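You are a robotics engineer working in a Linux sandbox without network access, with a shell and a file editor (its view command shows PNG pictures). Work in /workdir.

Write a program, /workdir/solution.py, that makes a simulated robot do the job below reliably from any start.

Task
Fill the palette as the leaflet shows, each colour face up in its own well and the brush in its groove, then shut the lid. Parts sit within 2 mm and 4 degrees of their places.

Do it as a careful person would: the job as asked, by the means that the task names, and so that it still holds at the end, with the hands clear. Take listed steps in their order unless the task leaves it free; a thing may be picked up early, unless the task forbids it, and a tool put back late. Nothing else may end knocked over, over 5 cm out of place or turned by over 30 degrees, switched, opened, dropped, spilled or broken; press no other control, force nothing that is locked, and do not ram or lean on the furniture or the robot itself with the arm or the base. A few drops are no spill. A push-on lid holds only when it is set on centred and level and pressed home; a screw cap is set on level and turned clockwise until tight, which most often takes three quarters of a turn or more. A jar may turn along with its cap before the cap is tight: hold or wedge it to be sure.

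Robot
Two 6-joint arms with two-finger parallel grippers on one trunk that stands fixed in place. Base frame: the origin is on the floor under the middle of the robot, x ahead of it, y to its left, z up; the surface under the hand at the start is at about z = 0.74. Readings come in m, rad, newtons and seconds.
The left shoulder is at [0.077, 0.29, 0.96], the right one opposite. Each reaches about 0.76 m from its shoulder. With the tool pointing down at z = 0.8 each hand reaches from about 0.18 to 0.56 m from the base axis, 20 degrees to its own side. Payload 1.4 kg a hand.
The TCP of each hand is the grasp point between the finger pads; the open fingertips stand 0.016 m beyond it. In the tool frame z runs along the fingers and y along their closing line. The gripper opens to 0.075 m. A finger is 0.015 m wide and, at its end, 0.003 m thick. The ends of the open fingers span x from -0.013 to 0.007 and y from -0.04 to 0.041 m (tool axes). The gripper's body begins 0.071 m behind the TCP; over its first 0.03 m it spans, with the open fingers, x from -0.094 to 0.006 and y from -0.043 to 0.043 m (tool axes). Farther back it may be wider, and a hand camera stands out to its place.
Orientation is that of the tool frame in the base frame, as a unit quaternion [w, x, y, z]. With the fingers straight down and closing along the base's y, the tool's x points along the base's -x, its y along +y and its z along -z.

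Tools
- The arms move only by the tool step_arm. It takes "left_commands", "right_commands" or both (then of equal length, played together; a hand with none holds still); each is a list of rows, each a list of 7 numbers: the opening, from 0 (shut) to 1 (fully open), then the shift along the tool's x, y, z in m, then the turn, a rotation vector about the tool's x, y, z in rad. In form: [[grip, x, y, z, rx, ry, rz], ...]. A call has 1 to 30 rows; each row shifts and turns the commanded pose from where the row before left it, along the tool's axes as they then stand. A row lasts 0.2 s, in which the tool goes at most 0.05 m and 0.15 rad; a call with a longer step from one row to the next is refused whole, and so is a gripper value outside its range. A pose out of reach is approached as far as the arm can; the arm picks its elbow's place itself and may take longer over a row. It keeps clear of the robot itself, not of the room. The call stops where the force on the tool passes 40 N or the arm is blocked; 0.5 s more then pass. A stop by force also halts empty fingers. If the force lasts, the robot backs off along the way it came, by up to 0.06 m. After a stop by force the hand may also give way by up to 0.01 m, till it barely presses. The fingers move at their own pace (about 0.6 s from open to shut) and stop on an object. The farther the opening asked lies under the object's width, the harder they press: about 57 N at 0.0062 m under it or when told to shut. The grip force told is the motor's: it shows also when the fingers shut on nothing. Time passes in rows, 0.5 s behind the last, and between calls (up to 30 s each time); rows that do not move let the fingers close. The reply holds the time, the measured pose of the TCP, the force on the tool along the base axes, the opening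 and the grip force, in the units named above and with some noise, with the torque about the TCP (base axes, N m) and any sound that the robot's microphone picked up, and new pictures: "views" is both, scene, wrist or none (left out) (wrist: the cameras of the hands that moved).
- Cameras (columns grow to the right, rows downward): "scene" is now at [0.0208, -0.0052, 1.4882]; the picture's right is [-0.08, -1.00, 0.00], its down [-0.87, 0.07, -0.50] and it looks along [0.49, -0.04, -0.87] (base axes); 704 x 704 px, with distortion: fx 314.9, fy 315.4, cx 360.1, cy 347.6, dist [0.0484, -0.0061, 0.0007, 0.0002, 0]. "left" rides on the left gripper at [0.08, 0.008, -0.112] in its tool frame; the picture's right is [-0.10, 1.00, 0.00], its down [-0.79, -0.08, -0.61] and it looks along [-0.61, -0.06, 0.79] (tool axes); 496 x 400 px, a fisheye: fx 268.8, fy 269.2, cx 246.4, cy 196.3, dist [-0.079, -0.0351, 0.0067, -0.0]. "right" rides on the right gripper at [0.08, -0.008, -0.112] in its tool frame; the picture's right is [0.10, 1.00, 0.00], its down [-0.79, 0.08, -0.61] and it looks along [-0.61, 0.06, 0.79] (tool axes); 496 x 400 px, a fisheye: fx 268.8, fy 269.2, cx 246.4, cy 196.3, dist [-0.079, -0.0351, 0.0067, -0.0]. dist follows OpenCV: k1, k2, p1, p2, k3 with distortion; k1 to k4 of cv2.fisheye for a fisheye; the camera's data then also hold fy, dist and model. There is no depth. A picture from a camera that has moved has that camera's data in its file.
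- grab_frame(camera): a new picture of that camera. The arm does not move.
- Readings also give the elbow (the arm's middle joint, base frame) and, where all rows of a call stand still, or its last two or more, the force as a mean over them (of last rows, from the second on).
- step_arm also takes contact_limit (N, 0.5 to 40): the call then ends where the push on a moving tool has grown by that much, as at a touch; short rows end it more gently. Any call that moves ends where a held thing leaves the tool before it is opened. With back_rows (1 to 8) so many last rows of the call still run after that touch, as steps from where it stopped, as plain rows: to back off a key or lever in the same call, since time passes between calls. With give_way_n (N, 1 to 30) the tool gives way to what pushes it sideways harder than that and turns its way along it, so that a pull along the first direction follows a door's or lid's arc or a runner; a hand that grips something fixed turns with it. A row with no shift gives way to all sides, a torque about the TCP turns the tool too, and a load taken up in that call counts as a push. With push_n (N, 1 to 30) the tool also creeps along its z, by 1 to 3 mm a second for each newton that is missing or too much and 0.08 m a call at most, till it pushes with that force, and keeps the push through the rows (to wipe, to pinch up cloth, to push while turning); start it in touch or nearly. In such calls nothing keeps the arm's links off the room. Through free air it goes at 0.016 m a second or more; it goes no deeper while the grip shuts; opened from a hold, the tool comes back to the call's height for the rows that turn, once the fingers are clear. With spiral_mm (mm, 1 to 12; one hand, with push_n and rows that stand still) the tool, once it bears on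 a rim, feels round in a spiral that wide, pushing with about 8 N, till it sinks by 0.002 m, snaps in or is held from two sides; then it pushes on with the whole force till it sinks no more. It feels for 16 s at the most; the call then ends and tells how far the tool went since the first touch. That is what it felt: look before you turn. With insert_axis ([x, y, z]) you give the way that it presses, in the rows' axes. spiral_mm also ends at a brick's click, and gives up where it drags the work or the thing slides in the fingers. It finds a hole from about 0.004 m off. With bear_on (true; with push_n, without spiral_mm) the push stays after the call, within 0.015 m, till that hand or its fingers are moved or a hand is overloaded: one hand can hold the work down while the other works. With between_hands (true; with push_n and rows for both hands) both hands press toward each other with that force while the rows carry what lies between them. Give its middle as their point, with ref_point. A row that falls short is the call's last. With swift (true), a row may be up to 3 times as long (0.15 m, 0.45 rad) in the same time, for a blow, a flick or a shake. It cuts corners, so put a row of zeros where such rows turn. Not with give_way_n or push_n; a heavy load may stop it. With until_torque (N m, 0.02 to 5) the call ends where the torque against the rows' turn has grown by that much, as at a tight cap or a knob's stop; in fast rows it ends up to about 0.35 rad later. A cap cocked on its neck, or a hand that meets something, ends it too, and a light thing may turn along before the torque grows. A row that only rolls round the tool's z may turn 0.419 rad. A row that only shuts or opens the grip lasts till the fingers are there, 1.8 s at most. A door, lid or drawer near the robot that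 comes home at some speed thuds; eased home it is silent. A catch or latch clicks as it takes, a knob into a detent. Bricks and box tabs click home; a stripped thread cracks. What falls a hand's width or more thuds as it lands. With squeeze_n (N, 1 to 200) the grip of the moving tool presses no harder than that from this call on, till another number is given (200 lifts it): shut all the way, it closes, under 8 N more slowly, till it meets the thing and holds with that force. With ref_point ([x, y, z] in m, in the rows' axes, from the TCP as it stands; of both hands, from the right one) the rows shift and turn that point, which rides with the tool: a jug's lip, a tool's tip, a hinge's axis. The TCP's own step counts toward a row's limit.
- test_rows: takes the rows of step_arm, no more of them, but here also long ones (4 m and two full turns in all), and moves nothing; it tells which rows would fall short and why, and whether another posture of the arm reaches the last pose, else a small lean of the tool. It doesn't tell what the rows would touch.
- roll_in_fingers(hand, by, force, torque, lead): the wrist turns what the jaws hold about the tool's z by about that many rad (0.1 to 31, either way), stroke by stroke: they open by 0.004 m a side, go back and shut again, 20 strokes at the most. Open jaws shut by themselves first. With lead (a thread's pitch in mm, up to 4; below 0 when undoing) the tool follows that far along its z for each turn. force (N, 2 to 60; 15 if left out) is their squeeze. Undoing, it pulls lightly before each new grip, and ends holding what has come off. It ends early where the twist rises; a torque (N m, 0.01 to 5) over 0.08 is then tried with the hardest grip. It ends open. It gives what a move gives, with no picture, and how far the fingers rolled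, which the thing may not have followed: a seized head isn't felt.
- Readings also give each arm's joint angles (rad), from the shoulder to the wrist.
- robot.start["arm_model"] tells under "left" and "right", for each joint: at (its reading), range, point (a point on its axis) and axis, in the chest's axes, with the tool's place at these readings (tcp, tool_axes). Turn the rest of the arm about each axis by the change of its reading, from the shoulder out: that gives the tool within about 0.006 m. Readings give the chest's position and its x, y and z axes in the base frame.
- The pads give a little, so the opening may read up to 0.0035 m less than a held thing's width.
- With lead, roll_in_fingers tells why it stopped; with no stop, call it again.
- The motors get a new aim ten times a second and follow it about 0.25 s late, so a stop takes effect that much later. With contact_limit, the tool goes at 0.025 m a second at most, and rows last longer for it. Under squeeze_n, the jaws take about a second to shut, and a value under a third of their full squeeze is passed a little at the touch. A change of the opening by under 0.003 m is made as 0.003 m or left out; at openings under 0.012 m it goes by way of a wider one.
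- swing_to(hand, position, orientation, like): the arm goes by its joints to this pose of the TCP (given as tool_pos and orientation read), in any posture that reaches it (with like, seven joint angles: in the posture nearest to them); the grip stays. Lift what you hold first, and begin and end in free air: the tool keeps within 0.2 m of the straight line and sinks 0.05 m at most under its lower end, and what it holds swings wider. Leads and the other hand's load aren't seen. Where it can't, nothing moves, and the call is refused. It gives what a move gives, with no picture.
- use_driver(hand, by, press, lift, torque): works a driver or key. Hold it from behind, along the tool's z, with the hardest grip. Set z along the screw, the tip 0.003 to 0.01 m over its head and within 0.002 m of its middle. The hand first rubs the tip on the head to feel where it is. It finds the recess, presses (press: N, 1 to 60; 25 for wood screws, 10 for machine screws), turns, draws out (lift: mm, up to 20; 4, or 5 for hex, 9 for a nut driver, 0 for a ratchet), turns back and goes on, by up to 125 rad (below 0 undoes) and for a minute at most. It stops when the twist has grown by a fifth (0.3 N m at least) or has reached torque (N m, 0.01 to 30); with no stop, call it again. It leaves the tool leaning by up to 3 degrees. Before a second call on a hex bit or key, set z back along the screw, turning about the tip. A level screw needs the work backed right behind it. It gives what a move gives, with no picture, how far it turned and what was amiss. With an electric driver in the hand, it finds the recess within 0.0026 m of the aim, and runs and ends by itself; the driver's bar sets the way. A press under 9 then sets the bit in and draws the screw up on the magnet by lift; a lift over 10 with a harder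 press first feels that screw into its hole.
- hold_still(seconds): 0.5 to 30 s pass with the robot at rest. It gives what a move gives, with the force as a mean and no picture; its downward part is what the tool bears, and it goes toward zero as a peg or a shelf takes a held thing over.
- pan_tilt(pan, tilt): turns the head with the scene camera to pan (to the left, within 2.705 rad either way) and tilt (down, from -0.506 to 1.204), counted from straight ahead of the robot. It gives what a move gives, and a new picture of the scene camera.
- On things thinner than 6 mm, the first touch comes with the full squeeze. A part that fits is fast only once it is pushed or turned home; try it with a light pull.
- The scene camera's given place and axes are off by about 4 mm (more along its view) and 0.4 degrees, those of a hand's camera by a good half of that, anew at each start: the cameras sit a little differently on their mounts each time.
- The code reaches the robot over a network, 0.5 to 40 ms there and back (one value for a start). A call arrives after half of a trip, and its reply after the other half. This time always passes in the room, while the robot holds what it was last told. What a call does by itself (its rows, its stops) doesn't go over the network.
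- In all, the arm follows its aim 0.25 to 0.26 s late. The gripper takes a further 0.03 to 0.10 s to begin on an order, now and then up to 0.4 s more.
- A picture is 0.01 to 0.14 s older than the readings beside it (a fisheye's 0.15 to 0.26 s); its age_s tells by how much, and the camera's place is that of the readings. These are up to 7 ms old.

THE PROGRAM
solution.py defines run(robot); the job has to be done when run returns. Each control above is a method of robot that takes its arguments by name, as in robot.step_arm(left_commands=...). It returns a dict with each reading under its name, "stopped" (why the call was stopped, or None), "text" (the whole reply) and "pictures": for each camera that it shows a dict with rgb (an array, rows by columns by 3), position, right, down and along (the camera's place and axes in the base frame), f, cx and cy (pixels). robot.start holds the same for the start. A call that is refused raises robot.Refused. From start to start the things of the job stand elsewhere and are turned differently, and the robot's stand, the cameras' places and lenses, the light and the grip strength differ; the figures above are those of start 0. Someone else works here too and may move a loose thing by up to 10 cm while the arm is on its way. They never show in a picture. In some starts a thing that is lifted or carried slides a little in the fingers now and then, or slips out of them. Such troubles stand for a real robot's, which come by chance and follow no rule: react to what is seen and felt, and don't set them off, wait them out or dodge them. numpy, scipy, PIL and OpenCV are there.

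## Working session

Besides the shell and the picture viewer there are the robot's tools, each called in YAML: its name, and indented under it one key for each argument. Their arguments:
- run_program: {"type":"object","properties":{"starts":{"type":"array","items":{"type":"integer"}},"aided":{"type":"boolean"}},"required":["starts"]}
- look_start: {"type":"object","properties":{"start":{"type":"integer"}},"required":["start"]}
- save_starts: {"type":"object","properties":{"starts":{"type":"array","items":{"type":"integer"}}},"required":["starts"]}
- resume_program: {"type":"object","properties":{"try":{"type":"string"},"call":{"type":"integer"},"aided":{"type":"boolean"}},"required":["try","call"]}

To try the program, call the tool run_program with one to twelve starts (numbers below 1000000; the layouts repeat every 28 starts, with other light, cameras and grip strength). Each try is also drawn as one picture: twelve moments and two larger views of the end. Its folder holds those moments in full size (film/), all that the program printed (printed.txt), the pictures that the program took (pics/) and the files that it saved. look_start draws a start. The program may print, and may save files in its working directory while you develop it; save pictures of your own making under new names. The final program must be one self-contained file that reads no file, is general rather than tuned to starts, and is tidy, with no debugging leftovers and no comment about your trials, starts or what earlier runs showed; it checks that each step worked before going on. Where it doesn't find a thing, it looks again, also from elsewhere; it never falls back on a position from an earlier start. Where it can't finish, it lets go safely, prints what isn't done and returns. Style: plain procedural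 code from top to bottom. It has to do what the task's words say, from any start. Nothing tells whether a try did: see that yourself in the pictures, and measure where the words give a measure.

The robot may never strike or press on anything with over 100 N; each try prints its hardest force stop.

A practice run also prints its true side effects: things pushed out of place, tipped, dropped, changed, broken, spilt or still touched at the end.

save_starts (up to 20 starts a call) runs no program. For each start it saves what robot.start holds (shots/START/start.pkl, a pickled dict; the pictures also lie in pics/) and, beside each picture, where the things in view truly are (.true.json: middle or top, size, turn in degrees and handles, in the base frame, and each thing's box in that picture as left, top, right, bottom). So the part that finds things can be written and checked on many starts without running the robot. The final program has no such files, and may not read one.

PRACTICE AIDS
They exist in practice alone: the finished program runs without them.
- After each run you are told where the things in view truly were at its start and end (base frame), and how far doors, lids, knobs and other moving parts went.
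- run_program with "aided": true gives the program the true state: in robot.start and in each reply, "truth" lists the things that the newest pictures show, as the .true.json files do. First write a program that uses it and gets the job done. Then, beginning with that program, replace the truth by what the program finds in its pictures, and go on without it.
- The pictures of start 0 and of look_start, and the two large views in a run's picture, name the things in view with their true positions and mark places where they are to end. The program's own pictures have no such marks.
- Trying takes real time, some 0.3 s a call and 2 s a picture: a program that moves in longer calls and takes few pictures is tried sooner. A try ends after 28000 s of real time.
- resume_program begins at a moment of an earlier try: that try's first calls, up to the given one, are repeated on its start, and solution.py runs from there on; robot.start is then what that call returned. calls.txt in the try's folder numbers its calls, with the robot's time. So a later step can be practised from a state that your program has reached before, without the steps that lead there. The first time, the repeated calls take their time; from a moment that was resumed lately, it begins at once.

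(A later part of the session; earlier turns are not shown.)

```bash
cd /workdir; cat src/c_plan.py
```

```text
# ---------------------------------------------------------------- reach and room
# An aim is (x, y, z, yaw, lean, roll) of the fingertips. Yaw is the way from the hand's
# camera to the fingers, lean tips the fingers that way, roll tips them sideways.

def aim_poses(aims):
    aims = np.atleast_2d(aims)
    poses = np.tile(np.eye(4), (len(aims), 1, 1))
    poses[:, :3, :3] = Rotation.from_euler("ZYX", aims[:, 3:] * [1, -1, 1]).as_matrix() @ POINTING_DOWN
    poses[:, :3, 3] = aims[:, :3] - poses[:, :3, :3] @ TIP
    return poses


def aim_of(hand, pose):
    yaw, lean, roll = Rotation.from_matrix(pose[:3, :3] @ POINTING_DOWN).as_euler("ZYX")
    tip = carry(pose, TIP)
    return unwound(hand, np.r_[tip, yaw, -lean, roll])


def unwound(hand, aims):
    """The same aims with their yaw counted from the way in which the arm reaches out."""
    aims = np.array(aims, float)
    outward = np.arctan2(aims[..., 1] - hand.shoulder[1], aims[..., 0] - hand.shoulder[0])
    aims[..., 3] = outward + wrap(aims[..., 3] - outward)
    return aims


def spare_reach(hand, poses):
    """How far each pose lies within the arm's limits, in m; a radian counts as 0.1 m."""
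    axes = poses[:, :3, :3]
    wrist = poses[:, :3, 3] + axes @ WRIST - hand.shoulder
    outward = unit(wrist * [1, 1, 0])
    sideways = np.einsum("ni,nij->nj", np.cross(UP, outward), axes)
    pitch = np.arctan2((outward * axes[:, :, 2]).sum(1), -axes[:, 2, 2])
    radial = np.hypot(wrist[:, 0], wrist[:, 1]) - SHOULDER_OFFSET - WRIST_LINK * np.sin(pitch)
    height = wrist[:, 2] + WRIST_LINK * np.cos(pitch)
    span = np.hypot(radial, height)
    bend = np.arccos(np.clip((span ** 2 + FOREARM ** 2 - UPPER_ARM ** 2) / (2 * span * FOREARM), -1, 1))
    wrist_bend = np.arctan2(height, radial) - bend - pitch + np.pi / 2
    wrist_turn = abs(np.arctan2(sideways[:, 0], sideways[:, 1]))
    corners = np.vstack([box_points([0.097], [-0.024, 0.024], [-0.095, -0.13]),
                         box_points([-0.094, 0.008], [-0.046, 0.046], [-0.101])])
    x, _, z = (axes @ corners.T + poses[:, :3, 3:]).transpose(1, 0, 2)
    off_trunk = 2 * np.maximum(x - TRUNK_FRONT, z - TRUNK_TOP).min(1)
    return np.min([UPPER_ARM + FOREARM - span, span - 0.14, 0.1 * (WRIST_BEND_LIMIT - wrist_bend),
                   0.1 * (WRIST_TURN_LIMIT - wrist_turn), off_trunk], 0)


def hull_points(opening):
    """Points all over the gripper, its camera and the wrist, in the tool frame."""
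    fingers = [finger_points(opening, side, np.arange(0, 0.081, 0.016)) for side in (-1, 1)]
    body = box_points(np.linspace(-0.094, 0.008, 6), np.linspace(-0.046, 0.046, 5), [-0.068, -0.085, -0.101])
    camera = box_points([0.062, 0.097], [-0.024, 0, 0.024], [-0.095, -0.13])
    stalk = box_points([0.0, 0.02, 0.04], [-0.012, 0.012], [-0.11, -0.14])
    motor = np.vstack([outline(ROUND, (0.033, 0.033), 0.025)[0] + [WRIST[0], 0, z]
                       for z in np.arange(-0.12, -0.23, -0.025)])
    return np.vstack([*fingers, body, camera, stalk, motor])


def lid_frame(angle):
    """The lid in the case's frame: x along the hinge, y away from it, z out of its inner face."""
    return frame((0, HINGE_Y, 0), turn([np.pi - angle, 0, 0]))


def lid_room(case, poses, points):
    """For each pose of the tool, the gap between these points of it and the lid."""
    middle = case.pose @ lid_frame(case.lid) @ frame((0, LID_LENGTH / 2, -LID_THICKNESS / 2))
    relative = (inverse(middle) @ poses).astype(np.float32)
    inside = relative[:, :3, :3] @ np.float32(points.T) + relative[:, :3, 3:]
    half = np.float32([CASE_HALF[0], LID_LENGTH / 2, LID_THICKNESS / 2])[:, None]
    return np.sqrt(np.square(np.maximum(abs(inside) - half, 0)).sum(1).min(1))


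def lean_cost(lean):
    return (lean / 0.45) ** 2 + (lean / 0.65) ** 8


def awkwardness(hand, case, poses, opening, lid_doubt=0.0):
    """A cost for working in each pose; infinite out of reach or too near the lid."""
    spare = np.minimum(spare_reach(hand, poses), spare_reach(hand, shifted(poses, 0.02 * UP)))
    room = lid_room(case, poses, hull_points(opening))
    lean = np.arccos(np.clip(-poses[:, 2, 2], -1, 1))
    cost = lean_cost(lean) + (np.maximum(0.036 - spare, 0) / 0.012) ** 2
    cost += (np.maximum(0.035 + lid_doubt - room, 0) / 0.013) ** 2
    cost += (np.maximum(0.011 + lid_doubt - room, 0) / 0.003) ** 2
    # Leaning brings the camera low, so it should then hang toward the robot, over bare table.
    cost += np.maximum(lean - 0.4, 0) * 8 * poses[:, 1, 0] ** 2
    return np.where((spare > 0.002) & (room > 0.001) & (lean < MOST_LEAN), cost, np.inf)


def grasp_of(shape, grip_turn, lean):
    """A way to hold a part: the tool's pose in the part's frame, and the part's width between the jaws."""
    return SimpleNamespace(tool=aim_poses([0, 0, -shape.bite, grip_turn, lean, 0])[0],
                           turn=grip_turn, lean=lean, width=2 * shape.half[0 if grip_turn else 1])


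def between_jaws(grasp, tool):
    """The nearest pose of the tool in the held part's frame that the shut jaws allow."""
    forward, left, _ = turn(UP * grasp.turn).T
    tip = carry(tool, TIP)
    return aim_poses([*(tip - left * (left @ tip)), grasp.turn, np.arctan2(forward @ tool[:3, 2], -tool[2, 2]), 0])[0]


def best_taking(job, hand, part, grasp):
    """How best to take the part, as (cost, its turned pose). Ways like failed ones cost more."""
    turned = np.array([part.pose @ flat_frame(0, 0, 0, angle) for angle in part.shape.turns])
    tools = turned @ grasp.tool
    costs = awkwardness(hand, job.case, tools, grasp.width + 0.012, lid_doubt=0.0 if part.loose else 0.007)
    costs += 30 * clutter(job.scene, part, tools, grasp.width)
    sight = np.linspace(hand.mount[:3, 3], TIP, 20)
    costs += 400 * np.maximum(0.02 - lid_room(job.case, shifted(tools, 0.02 * UP), sight), 0)
    for failed in part.failed:
        apart = Rotation.from_matrix(failed[:3, :3].T @ tools[:, :3, :3]).magnitude()
        costs += (1.5 + 0.4 * costs) * np.exp(-(apart / 0.35) ** 2)
    return costs.min(), turned[costs.argmin()]


def laid_on_rim(part, angle, offset=(0, 0, 0)):
    """The part's pose in the case's frame when it lies level with its well's rim."""
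    return shifted(flat_frame(*part.well, part.shape.height, angle), offset)


def best_entry(hand, case, part, grasp, favoured=None):
    """How best to bring the part to its well, as (cost, the angle by which it is turned there)."""
    angles = part.shape.turns
    tools = np.array([case.pose @ laid_on_rim(part, angle) @ grasp.tool for angle in angles])
    costs = np.mean([awkwardness(hand, case, tools @ frame((0, aside, 0)), grasp.width + 0.005)
                     for aside in (-ROUND.aside, ROUND.aside)], 0)
    best = np.argmin(costs - (angles == favoured))
    return costs[best], angles[best]


def plan_push(hand, case, part, way, short):
    """How the shut fingertips push a part that is so short of its well along way.

    Gives the cost, and the pose in the case's frame at which they would touch the seated part.
    """
    askew, leans, rolls = box_points(np.radians(np.arange(0, 360, 15)), np.radians(np.arange(0, 46, 5)), [0]).T
    poses = aim_poses(np.c_[np.zeros((len(askew), 3)), np.arctan2(way[1], way[0]) + askew, leans, rolls])
    ends = box_points(np.linspace(TIP_BACK, TIP_FRONT, 8), [-0.0025, 0.0025], TIP[2] - np.array([0, 0.002, 0.004]))
    for pose in poses:
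        points = carry(pose, ends)
        points = points[points[:, 2] < points[:, 2].min() + 0.005]
        leading = points[points @ way > (points @ way).max() - 0.001].mean(0)
        pose[:3, 3] += np.r_[part.well - way[:2] * part.shape.half - leading[:2], PUSH_HEIGHT - points[:, 2].min()]
    costs = np.mean([awkwardness(hand, case, case.pose @ shifted(poses, -back * way), 0)
                     for back in (0, short + part.shape.aside)], 0)
    # A finger's flat side pushes best, its edge less well and its corner worst.
    costs += np.cos(askew) ** 2 + 1.5 * np.sin(2 * askew) ** 2
    return costs.min(), poses[costs.argmin()]


def hardest_step(job, beside, shift):
    """With the case so shifted, the highest cost of a well that is left, the lid or taking a part beside it."""
    case = SimpleNamespace(pose=shifted(job.case.pose, shift), lid=job.case.lid)
    then = SimpleNamespace(**{**vars(job), "case": case})
    wells = [min(best_entry(hand, case, part, grasp)[0] + lean_cost(grasp.lean)
                 for hand, grasp in ways_to_hold(job, part)) for part in job.parts if not part.placed]
    takings = [min(2 * HOPELESS_COST, *(best_taking(then, hand, part, grasp)[0]
                                        for hand, grasp in ways_to_hold(job, part))) for part in beside]
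    lid = min((cost for cost, *_ in lid_pushes(job, case, LID_BEARINGS[:1])), default=np.inf)
    return max([*wells, *takings, 1.6 * lid])


def choose_pull(job, beside):
    """The shift of the case that best eases a hard step, or None; a second one only if it must be."""
    def cost_of(pull):
        gaps = [off_case(job.case, part.pose[:3, 3] - pull) for part in beside]
        return hardest_step(job, beside, pull) + 80 * abs(pull[1]) + 200 * max(0.05 - min(gaps, default=1), 0)

    now = hardest_step(job, beside, np.zeros(3))
    say("hardest %.1f" % now, [part.name for part in beside])  #DEV
    if now < (HOPELESS_COST if job.pulled else HARD_COST):
        return None
    costs = [cost_of(pull) for pull in CASE_PULLS]
    say("pulls", np.round(costs, 1))  #DEV
    return CASE_PULLS[np.argmin(costs)] if min(costs) <= now - 2 else None


def plan_case_pull(job, hand, pull):
    """Where to pinch a wall beside an empty well, as (cost, pose in the case's frame)."""
    wells = np.array([part.well for part in job.parts if part.shape is ROUND and not part.placed])
    walls = [(np.array([x, -0.0535]), np.array([0, 1]), 1.0) for x in (-0.05, 0, 0.05)]
    walls += [((a + b) / 2, b - a, 0.0) for a in wells for b in wells if 0 < np.linalg.norm(b - a) < 0.045]
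    poses = aim_poses([[*middle, -0.003, np.arctan2(across[1], across[0]) + yaw, lean, 0] for middle, across, _ in walls
                       for yaw in (-np.pi / 2, np.pi / 2) for lean in np.radians([0, 10, 20, 30])])
    costs = np.repeat([cost for *_, cost in walls], 8)
    for shift in (np.zeros(3), pull):
        case = SimpleNamespace(pose=shifted(job.case.pose, shift), lid=job.case.lid)
        costs = costs + awkwardness(hand, case, case.pose @ poses, WALL_OPENING)
    costs += (poses[:, :3, 3] @ job.case.pose[:3, :3].T @ np.cross(UP, unit(pull)) / 0.04) ** 2
    return costs.min(), poses[costs.argmin()]


def plan_front_view(hand, part):
    """Where the tool's camera sees the brush aslant from the case's front, as (cost, pose).

    Places near those from which it has looked in vain cost more.
    """
    seat = hand.case.pose @ seat_of(part)
    aims = np.array([[*carry(seat, place), yaw_of(seat) + yaw, lean, 0]
                     for place in box_points(np.arange(-0.09, 0.1, 0.03), np.arange(-0.13, 0, 0.03), [0.04])
                     for yaw in np.radians(np.arange(0, 181, 15)) for lean in np.radians([0, 12, 24, 36])])
    poses = aim_poses(aims)
    eyes = carry(inverse(seat), (poses @ hand.mount)[:, :3, 3])
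    costs = awkwardness(hand, hand.case, poses, hand.opening) + (np.linalg.norm(eyes, axis=1) / 0.1) ** 2
    costs += ((np.arctan2(-eyes[:, 1], eyes[:, 2]) - 0.87) / 0.1) ** 2
    for eye in part.lookouts:
        costs += 3 * np.exp(-(np.linalg.norm(eyes - eye, axis=1) / 0.04) ** 2)
    wanted = carry(seat, box_points(np.linspace(-0.06, 0.06, 7), [-0.012, 0.008, 0.04], [0]))
    on_tool = (wanted - poses[:, None, :3, 3]) @ poses[:, :3, :3]
    pixels = project(hand.view, carry(hand.view.tool, on_tool.reshape(-1, 3)))
    costs += 30 * (1 - sample(hand.view.free, pixels.reshape(len(poses), -1, 2)).mean(1))
    return costs.min(), poses[costs.argmin()]


def ways_to_hold(job, part):
    """All pairs of hand and grasp."""
    return [(hand, grasp_of(part.shape, grip_turn, lean)) for hand in job.hands
            for grip_turn in part.shape.grip_turns for lean in np.radians(np.arange(-5, 46, 5))]


def entering_costs(part, ways):
    return np.array([best_entry(hand, hand.case, part, grasp)[0] for hand, grasp in ways])


def plan_transfer(job, part):
    """Choose hand and grasp, as (hand, grasp, whether the part is first set down again)."""
    ways = ways_to_hold(job, part)
    entering = entering_costs(part, ways)
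    taking = np.array([best_taking(job, hand, part, grasp)[0] for hand, grasp in ways])
    afresh = np.min(entering + [lean_cost(grasp.lean) for _, grasp in ways])
    stop_over = taking.min() + STOP_OVER_COST * (1 + 2 * part.set_downs) + afresh < np.min(taking + entering)
    costs = taking if stop_over else taking + entering
    job.dev_costs = np.round([np.min(taking + entering), taking.min(), entering.min()], 1)  #DEV
    return (*ways[costs.argmin()], stop_over) if np.isfinite(costs.min()) else None


def plan_set_down(job, hand):
    """The tool's pose for leaving the held part where it can then be taken in the best way."""
    part = hand.held
    ways = ways_to_hold(job, part)
    taker, grasp = ways[np.argmin(entering_costs(part, ways) + [lean_cost(grasp.lean) for _, grasp in ways])]
    spots, spot_costs = free_spots(job.scene, job.case, part)
    turned = np.array([flat_frame(*spot, TABLE_Z + part.shape.height, angle)
                       for spot in spots for angle in ROUND.turns])
    leaving = awkwardness(hand, job.case, turned @ hand.grasp.tool, hand.grasp.width + 0.005)
    taking = awkwardness(taker, job.case, turned @ grasp.tool, grasp.width + 0.012).reshape(len(spots), -1)
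    taking = np.min([np.roll(taking, round(angle / ROUND.turns[1]), 1) for angle in part.shape.turns], 0)
    costs = leaving + (np.minimum(taking, 50) + spot_costs[:, None]).ravel()
    say("spot cost", costs.min().round(1), leaving[costs.argmin()].round(1), taking.ravel()[costs.argmin()].round(1), taker.name)  #DEV
    return turned[costs.argmin()] @ hand.grasp.tool


def stand_off(hand, case, pose, opening, rise):
    """A pose so far above this one, and aside if the lid or the arm's reach calls for it."""
    steps = np.arange(-0.04, 0.041, 0.01)
    shifts = box_points(steps, steps, [rise])
    poses = np.array([shifted(pose, shift) for shift in shifts])
    lack = np.maximum(0.034 - lid_room(case, poses, hull_points(opening)), 0)
    lack += 2 * np.maximum(0.014 - spare_reach(hand, poses), 0)
    return poses[np.argmin(lack + 0.2 * np.linalg.norm(shifts[:, :2], axis=1))]


def aims_between(start, goal, pace):
    count = int(np.linalg.norm((goal - start) * AIM_SCALE) / pace) + 1
    return np.linspace(start, goal, count + 1)[1:]


def find_route(hand, case, start, goal, points):
    """Aims that lead from start to goal within reach and clear of the lid, or None.

    A held part is carried low where that can be done, lest it fall far.
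    """
    def margins(aims):
        poses = aim_poses(aims)
        return np.c_[lid_room(case, poses, points), spare_reach(hand, poses)]

    def passable(a, b):
        aims = aims_between(a, b, 0.012)
        wanted = np.array([0.035, 0.012])
        for end, margin in zip((start, goal), at_ends):
            away = np.linalg.norm((aims - end) * AIM_SCALE, axis=1)[:, None]
            wanted = np.minimum(wanted, margin - 0.003 + away * [0.15, 0.03])
        return (margins(aims) >= wanted).all()

    at_ends = margins([start, goal])
    ways = box_points([-0.09, -0.04, 0, 0.04], [-0.08, -0.04, 0, 0.04, 0.08], [0])
    vias = [end + np.r_[way, 0, 0, 0] for end in (start, goal) for way in ways]
    for x, y, share in box_points([0.21, 0.27, 0.35], np.linspace(-0.36, 0.36, 9), [0, 0.5, 1]):
        vias.append(np.r_[x, y, (start + share * (goal - start))[2:]])
    vias = np.vstack([vias, np.array(vias) * [1, 1, 0, 1, 1, 1] + [0, 0, OVER_THE_LID, 0, 0, 0]])
    nodes = np.vstack([start, goal, vias[(margins(vias) > [0.03, 0.008]).all(1)]])
    lengths = np.linalg.norm((nodes[:, None] - nodes) * AIM_SCALE, axis=2) + 0.02
    if hand.held:
        lengths += 0.5 * (np.maximum.outer(nodes[:, 2], nodes[:, 2]) >= OVER_THE_LID)
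    passed = set()
    while True:
        toward_goal = dijkstra(lengths, indices=1, return_predecessors=True)[1]
        if toward_goal[0] < 0:
            return None
        path = [0]
        while path[-1] != 1:
            path.append(toward_goal[path[-1]])
        for leg in zip(path, path[1:]):
            if leg not in passed and not passable(*nodes[list(leg)]):
                lengths[leg] = lengths[leg[::-1]] = np.inf
                break
            passed.add(leg)
        else:
            return nodes[path]


def plan_lid_push(hand, case, along, depth):
    """Aims by which the shut fingers lead the lid down from behind, as (cost, aims).

    They bear on it so far along the hinge, and so deep within its free edge.
    """
    points = np.vstack([hull_points(0), *(finger_points(0, side, np.arange(0, 0.08, 0.004)) for side in (-1, 1))])
    gaps, leans, _ = box_points(np.arange(0.002, 0.06, 0.003), np.radians(np.arange(0, 61, 5)), [0]).T
    total, path = 0.0, []
    for angle in np.linspace(case.lid, 0, 13):
        lid = SimpleNamespace(pose=case.pose, lid=angle)
        tips = carry(case.pose @ lid_frame(angle), np.c_[0 * gaps + along, 0 * gaps + LID_LENGTH - depth,
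                                                         -LID_THICKNESS - gaps])
        outward = np.arctan2(*(tips - hand.shoulder).T[1::-1])
        aims = np.c_[tips, outward, leans, 0 * leans]
        poses = aim_poses(aims)
        spare = np.minimum(spare_reach(hand, poses), spare_reach(hand, shifted(poses, 0.03 * UP)))
        costs = gaps / 0.03 + leans ** 2 + (np.maximum(0.035 - spare, 0) / 0.015) ** 2
        too_low = (leans > MOST_LEAN) & (tips[:, 2] < TABLE_Z + 0.07)
        costs[(lid_room(lid, poses, points) < 0.0005) | (spare < 0) | too_low] = np.inf
        total += costs.min()
        path.append(aims[costs.argmin()])
    return total, np.array(path)


def lid_pushes(job, case, depths):
    """The possible ways to lead the lid down, the best first, each as (cost, aims, hand).

    Bearing on it far from its free edge is safer.
    """
    plans = []
    for hand in job.hands:
        for along, depth, _ in box_points([-0.085, -0.045, 0, 0.045, 0.085], depths, [0]):
            cost, aims = plan_lid_push(hand, case, along, depth)
            if np.isfinite(cost):
                plans.append((cost + 10 * abs(along) - 150 * (depth - depths[0]), aims, hand))
    return sorted(plans, key=lambda plan: plan[0])
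```

```bash
cd /workdir; cat src/d_move.py
```

```text
# ---------------------------------------------------------------- moving

def read_hand(hand, reply):
    w, x, y, z = reply[hand.name + "_orientation"]
    hand.reading = frame(reply[hand.name + "_tool_pos"], Rotation.from_quat([x, y, z, w]).as_matrix())
    hand.opening = reply[hand.name + "_opening"]
    hand.joints = list(reply[hand.name + "_joint angles"])
    hand.force = np.array(reply[hand.name + "_ft_force"])  #DEV


def new_hand(start, name, side):
    hand = SimpleNamespace(name=name, side=side, white=np.ones(3, np.float32),
                           shoulder=np.add(start["chest position"], [0.06, 0.3 * side, 0]),
                           grip=FULL_OPENING, sag=np.zeros(3), held=None, grasp=None, view=None, case=None, heard="")
    read_hand(hand, start)
    hand.command = hand.reading
    hand.mount = inverse(hand.reading) @ given_camera(start["pictures"][name])
    hand.given_mount = hand.mount; hand.dev_range = 0  #DEV
    return hand


def between(start, goal, pace):
    """Poses from start to goal, no farther apart than pace or than a row may turn."""
    step = inverse(start) @ goal
    spin = Rotation.from_matrix(step[:3, :3]).as_rotvec()
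    count = int(max(np.linalg.norm(step[:3, 3]) / pace, np.linalg.norm(spin) / 0.14)) + 1
    return [start @ frame(step[:3, 3] * i / count, turn(spin * i / count)) for i in range(1, count + 1)]


def move(job, hand, poses=(), grip=None, pace=0.03, rest=0, look=False, **options):
    """Lead the tool through these poses; gives the reason if it was stopped on the way."""
    hand.grip = hand.grip if grip is None else min(grip, FULL_OPENING)
    steps = []
    for goal in poses:
        for pose in between(hand.command, goal, pace):
            step = inverse(hand.command) @ pose
            # The robot reads four decimals, so the command is tracked with the same rounding.
            steps.append(np.r_[step[:3, 3], Rotation.from_matrix(step[:3, :3]).as_rotvec()].round(4))
            hand.command = hand.command @ frame(steps[-1][:3], turn(steps[-1][3:]))
    steps += [np.zeros(6)] * max(rest, 2 * look, not steps)
    rows = [[hand.grip / FULL_OPENING, *step.tolist()] for step in steps]
    stopped = None
    while rows and not stopped:
        batch, rows = rows[:30], rows[30:]
        views = {"views": "wrist"} if look and not rows else {}
        try:
            reply = job.robot.step_arm(**{hand.name + "_commands": batch}, **views, **options)
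        except job.robot.Refused:
            reply, stopped = {}, "refused"
            break
        read_hand(hand, reply)
        stopped = reply["stopped"] or ("out of reach" if "out of reach" in reply["text"] else None)
        hand.heard += " ".join(line for line in reply["text"].splitlines() if line.startswith("heard"))
        dev_call(hand, reply, options)  #DEV
    if stopped:
        hand.command = hand.reading
    if look:
        pictures = reply.get("pictures") or job.robot.grab_frame(camera=hand.name)["pictures"]
        hand.view = hand_view(hand, pictures[hand.name])
        dev_view(hand)  #DEV
    return stopped


def travel(job, hand, case, goal, watch=False, **options):
    """Go to the pose goal round the lid; tells whether the tool got there.

    With watch, the hand looks at the case on the last stretch, and stops if it has been moved.
    """
    points = hull_points(max(hand.opening, options.get("grip", 0)))
    if hand.held:
        points = np.vstack([points, carry(inverse(hand.grasp.tool), body_points(hand.held.shape))])
    route = find_route(hand, case, aim_of(hand, hand.command), aim_of(hand, goal), points)
    if route is None:
        say("NO ROUTE", aim_of(hand, hand.command).round(3), aim_of(hand, goal).round(3))  #DEV
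        return False
    dev_note("route", route=route)  #DEV
    pace = 0.022 if hand.held else 0.032
    aims = np.vstack([aims_between(a, b, pace) for a, b in zip(route, route[1:])])
    halts = [len(aims) - rows for rows in (6, 4, 2) if watch and len(aims) > rows + 1]
    *watched, last = np.split(aim_poses(aims), halts)
    for leg in watched:
        if move(job, hand, leg, pace=0.04, **{**options, "look": True}) or case_has_moved(job, hand):
            return False
    stopped = move(job, hand, last, pace=0.04, **options)
    hand.sag = hand.sag + strain_of(hand)
    return not stopped


def settle(job, hand, goal, slack, tries=10, in_air=False):
    """Bring the tool's reading within slack (sideways, up or down) of goal.

    The joints stick and then jump, so the command is nudged until they come to rest well.
    In free air this also shows how far the arm sags. Gives the reason if the arm was stopped.
    """
    position = hand.command[:3, 3] + 0.7 * (goal[:3, 3] - hand.reading[:3, 3])
    twist = Rotation.from_matrix(goal[:3, :3] @ hand.reading[:3, :3].T).as_rotvec()
    axes = turn(twist * (np.linalg.norm(twist) > 0.012)) @ hand.command[:3, :3]
    position += (hand.command[:3, :3] - axes) @ TIP - (hand.reading[:3, :3] - goal[:3, :3]) @ TIP * 0.7
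    strains = []
    SETTLE.append(0)  #DEV
    for _ in range(tries):
        stopped = move(job, hand, [frame(position, axes)], pace=0.01)
        strains.append(strain_of(hand))
        SETTLE[-1] += 1  #DEV
        if stopped or np.linalg.norm(strains[-1]) > 0.02:
            say("SETTLE STOP", stopped, strains[-1].round(3))  #DEV
            return stopped or "blocked"
        miss = carry(goal, TIP) - carry(hand.reading, TIP)
        if np.hypot(*miss[:2]) < slack[0] and abs(miss[2]) < slack[1]:
            break
        position = position + np.clip(0.6 * miss, -0.003, 0.003)
    if in_air:
        hand.sag = hand.sag + np.mean(strains, 0)
    return None


def strain_of(hand):
    """How far the command lies from where the soft arm has got to, beyond its sag in free air."""
    return hand.command[:3, 3] - hand.reading[:3, 3] - hand.sag


def relax(job, hand, share=0.5):
    """Take some strain out of the joints, so that they do not jump at the next touch."""
    move(job, hand, [shifted(hand.command, -share * strain_of(hand))])


def touch_down(job, hand, shift, deepest, stalls=1):
    """Shift the tool, then lower it in small steps; tells whether something stopped it lightly."""
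    if move(job, hand, [shifted(hand.command, shift)], pace=0.004):
        return False
    stalled = 0
    for _ in range(int(deepest / 0.003)):
        height = carry(hand.reading, TIP)[2]
        if move(job, hand, [shifted(hand.command, -0.003 * UP)], pace=0.002):
            return False
        sunk = height - carry(hand.reading, TIP)[2]
        if sunk > 0.002:
            hand.sag = hand.sag + strain_of(hand) * UP
        stalled = stalled + 1 if sunk < 0.0007 and strain_of(hand)[2] < -0.0035 else 0
        if stalled == stalls or strain_of(hand)[2] < -0.014:
            return True
    return False


def lowest_tip(hand, normal):
    """The point of the fingertips that lies farthest against normal."""
    tips = carry(hand.reading, box_points([0.0, TIP_FRONT], [-hand.opening / 2, hand.opening / 2], [TIP[2]]))
    return tips[np.argmin(tips @ normal)]


def sweep(job, hand, end, way):
    """Move the fingertips just over the case's face along way, up to end or till they are held back.

    The joints stick and jump, so they go in small steps, and slowly while their height is wrong.
    """
    case = hand.case.pose
    axes, goal = case[:3, :3], carry(end, TIP)
    hand.dev_seq = []  #DEV
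    for _ in range(24):
        off = carry(inverse(case) @ hand.reading, TIP) - goal
        off[2] = carry(inverse(case), lowest_tip(hand, axes[:, 2]))[2] - PUSH_HEIGHT
        pull = strain_of(hand) @ axes
        hand.dev_seq.append("(%.1f %.1f %.1f|%.0f %.0f %.0f)" % (*np.array([off, pull]).dot(np.c_[way, np.cross(UP, way), UP]).ravel() * 1000,))  #DEV
        if off @ way > 0 or (off + pull) @ way > 0.007:
            break
        step = np.clip(pull - 0.7 * off, -0.007, 0.007) - pull
        step += ((0.002 if abs(off[2]) < 0.0018 else 0.0006) - step @ way) * way
        if move(job, hand, [shifted(hand.command, axes @ step)]):
            break
    move(job, hand, [shifted(hand.command, -(0.004 + strain_of(hand) @ axes @ way) * axes @ way)])


def back_off(job, hand, case, **options):
    """Rise from the work to carrying height: first straight up, then where there is most room."""
    move(job, hand, [shifted(hand.command, 0.015 * UP - strain_of(hand))], pace=0.008)
    move(job, hand, [stand_off(hand, case, hand.command, hand.opening, CARRY_HEIGHT - 0.015)], pace=0.008, **options)


def restate_command(job, hand):
    """Give the robot the commanded pose outright: rows are relative, and after a stop it is known only roughly."""
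    x, y, z, w = Rotation.from_matrix(hand.command[:3, :3]).as_quat().tolist()
    try:
        read_hand(hand, job.robot.swing_to(hand=hand.name, position=hand.command[:3, 3].tolist(),
                                           orientation=[w, x, y, z], like=hand.joints))
    except job.robot.Refused:
        say("RESTATE REFUSED")  #DEV
        move(job, hand)


def park_other(job, hand):
    """Leave the table to this hand."""
    park(job, next(other for other in job.hands if other is not hand))


def park(job, hand):
    """Put the hand high and aside, out of the head camera's way."""
    aim = np.array([0.25, 0.45 * hand.side, 0.93, 0.5 * hand.side, 0, 0])

    def parked():
        return np.linalg.norm((aim - aim_of(hand, hand.command)) * AIM_SCALE) < 0.01

    if parked():
        return
    now = aim_of(hand, hand.command)
    if now[2] > OVER_THE_LID and not job.case:
        move(job, hand, aim_poses(aims_between(now, aim, 0.03)))
    elif job.case and not travel(job, hand, job.case, aim_poses(aim)[0]):
        move(job, hand, [stand_off(hand, job.case, hand.command, hand.opening, 0.01)], pace=0.008)
        travel(job, hand, job.case, aim_poses(aim)[0])
    if parked():
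        dev_before = hand.reading, hand.joints  #DEV
        restate_command(job, hand)
        say("restated", six(inverse(dev_before[0]) @ hand.reading), "joints %.3f" % abs(np.subtract(hand.joints, dev_before[1])).max())  #DEV
```

```bash
cd /workdir; ls runs | tail -8; cat runs/050*/dev.txt | cut -c1-260; ls dev
```

```text
047_start264
047_start265
047_start266
047_start267
048_start265
049_start265
050_start265
solution_015.py
#1 case at [ 0.6   -0.106] 168.0
#2 mount left [0.61 0.79 2.62 | -0.0 0.0 0.0] 0.97
#3 mount left [0.57 0.77 2.79 | -0.0 0.0 0.0] 1.00
#4 mount left [0.51 0.73 2.85 | -0.0 0.0 -0.0] 1.00
#4 restated [-0.87 1.81 -0.59 | 0.1 -0.2 -0.0] joints 0.007
#5 mount right [0.88 -0.81 -1.80 | 0.0 0.0 0.0] 1.00
#6 mount right [0.88 -0.97 -1.63 | 0.0 0.0 -0.0] 1.00
#7 mount right [0.85 -1.02 -1.55 | 0.0 0.0 -0.0] 1.00
#7 restated [-0.46 -0.21 0.40 | -0.1 -0.2 0.0] joints 0.003
#8 head at well brush 0.86
#8 hardest 7.8 []
#8 lookout left 7.8 [ 164. -108.  100.]
#9 spot case 0.31 tilt 0.00
#9 spot case 0.37 tilt -0.06
#9 spot case 0.49 tilt 0.06
#9 spot case 0.37 tilt -0.12
#9 spot case 0.74 tilt 0.12
#9 lies in? False TRUTH [-2. -1.  2.] tilt 15
#9 seated? brush 0.87 [-2.69 1.38 -0.00 | -0.0 0.0 -2.1] eye [ 161. -114.   95.] 0.96 TRUTH [-2. -1.  2.] tilt 15
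#9 push brush [1. 0. 0.] 4.0 cost 12.3 [ 0.68 -0.08  0.76  0.05  0.79  0.  ] askew -165
#9 restated [-0.48 -1.41 -0.01 | -0.1 -0.1 0.2] joints 0.005
#10 watch 0.81 0.81
#11 watch 0.84 0.83
#12 watch 0.81 0.80
#16 pushed (-15.1 0.5 -2.4|1 -1 3) (-15.1 0.5 -3.2|2 -1 6) (-14.3 0.5 -1.9|2 -1 6) (-12.9 1.0 -0.6|1 -2 6) (-10.4 1.2 -0.8|1 -3 6) (-9.0 0.9 -0.2|1 -4 6) (-7.2 -0.6 0.5|2 -3 6) (-4.9 -0.1 0.9|1 -3 5) (-2.7 0.9 -0.2|1 -4 6) (-0.6 0.1 1.4|1 -4 4) (2.3 -0.7 0.1|0
#16 lookout left 8.3 [ 161. -134.  107.]
#16 restated [-0.67 -2.48 0.02 | -0.0 -0.1 -0.1] joints 0.012
#17 spot case 0.55 tilt 0.00
#17 spot case 0.41 tilt -0.06
#17 spot case 0.58 tilt 0.06
#17 spot case 0.43 tilt -0.12
#17 spot case 0.18 tilt 0.12
#17 lies in? False TRUTH [-2. -2.  2.] tilt 15
#17 seated? brush 0.88 [-1.55 0.30 -0.00 | -0.0 0.0 -1.1] eye [ 160. -136.  111.] 0.98 TRUTH [-2. -2.  2.] tilt 15
#17 no plan
#17 restated [-0.65 -0.47 0.10 | 0.1 -0.1 -0.0] joints 0.002
#18 lid right 2.9 [ 0.53 -0.22  0.82  0.17  0.35  0.  ] [ 45. -23.  10.]
#20 spot case 0.66 tilt 0.00
#20 over lid True 0.93 [ 21.8 -45.9  29.7]
#20 on lid? True [ 20.6 -49.7  16.2]  [6.9 2.9 2.1]
#20    ! 1330.8 right None ['heard: click']
#20 pressed [-4.1 -2.   4.3] heard: click
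#20 restated [-1.36 -0.62 0.71 | -0.2 0.3 -0.0] joints 0.009
_p.py
a10.py
a2.py
a3.py
a4.py
a5.py
a6.py
a7.py
a8.py
a9.py
b1.py
base.py
brush.pkl
calls.py
cam.py
cream_head.pkl
cream_maps.pkl
cream_near.pkl
e1.py
e10.py
e11.py
e12.py
e13.py
e14.py
e15.py
e16.py
e17.py
e18.py
e19.py
e2.py
e20.py
e21.py
e3.py
e4.py
e5.py
e6.py
e7.py
e8.py
e9.py
ed.py
fake_move.py
fit0.py
g1.py
held.pkl
ins.py
kin.py
measure.py
mk_brush.py
mk_held.py
mk_seat.py
mont.py
moved.py
pm.py
probe_head.py
probe_lid.py
probe_lid2.py
probe_lid3.py
probe_sync.py
reach.py
replay.py
resume_brush.py
seat.pkl
show.py
sum.sh
t1.py
t10.py
t11.py
t12.py
t13.py
t14.py
t15.py
t16.py
t17.py
t18.py
t19.py
t2.py
t20.py
t21.py
t3.py
t4.py
t5.py
t6.py
t7.py
t8.py
t9.py
t_237.py
t_237b.py
t_243.py
t_265.py
t_265b.py
t_265c.py
t_265d.py
t_265e.py
t_b237.py
t_bad.py
t_blen.py
t_brush.py
t_brush10.py
t_brush11.py
t_brush12.py
t_brush13.py
t_brush2.py
t_brush3.py
t_brush4.py
t_brush5.py
t_brush6.py
t_brush7.py
t_brush8.py
t_brush9.py
t_calls.py
t_drift.py
t_end.py
t_fp.py
t_fp2.py
t_jump.py
t_lid.py
t_lid2.py
t_mount2.py
t_mount3.py
t_mount4.py
t_mount5.py
t_moved.py
t_pull.py
t_pull2.py
t_room.py
t_teal.py
t_tilt.py
t_trace.py
t_watch.py
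x1.py
x2.py
x3.py
x4.py
x5.py
x6.py
x7.py
x_ins.py
xlib.py
```

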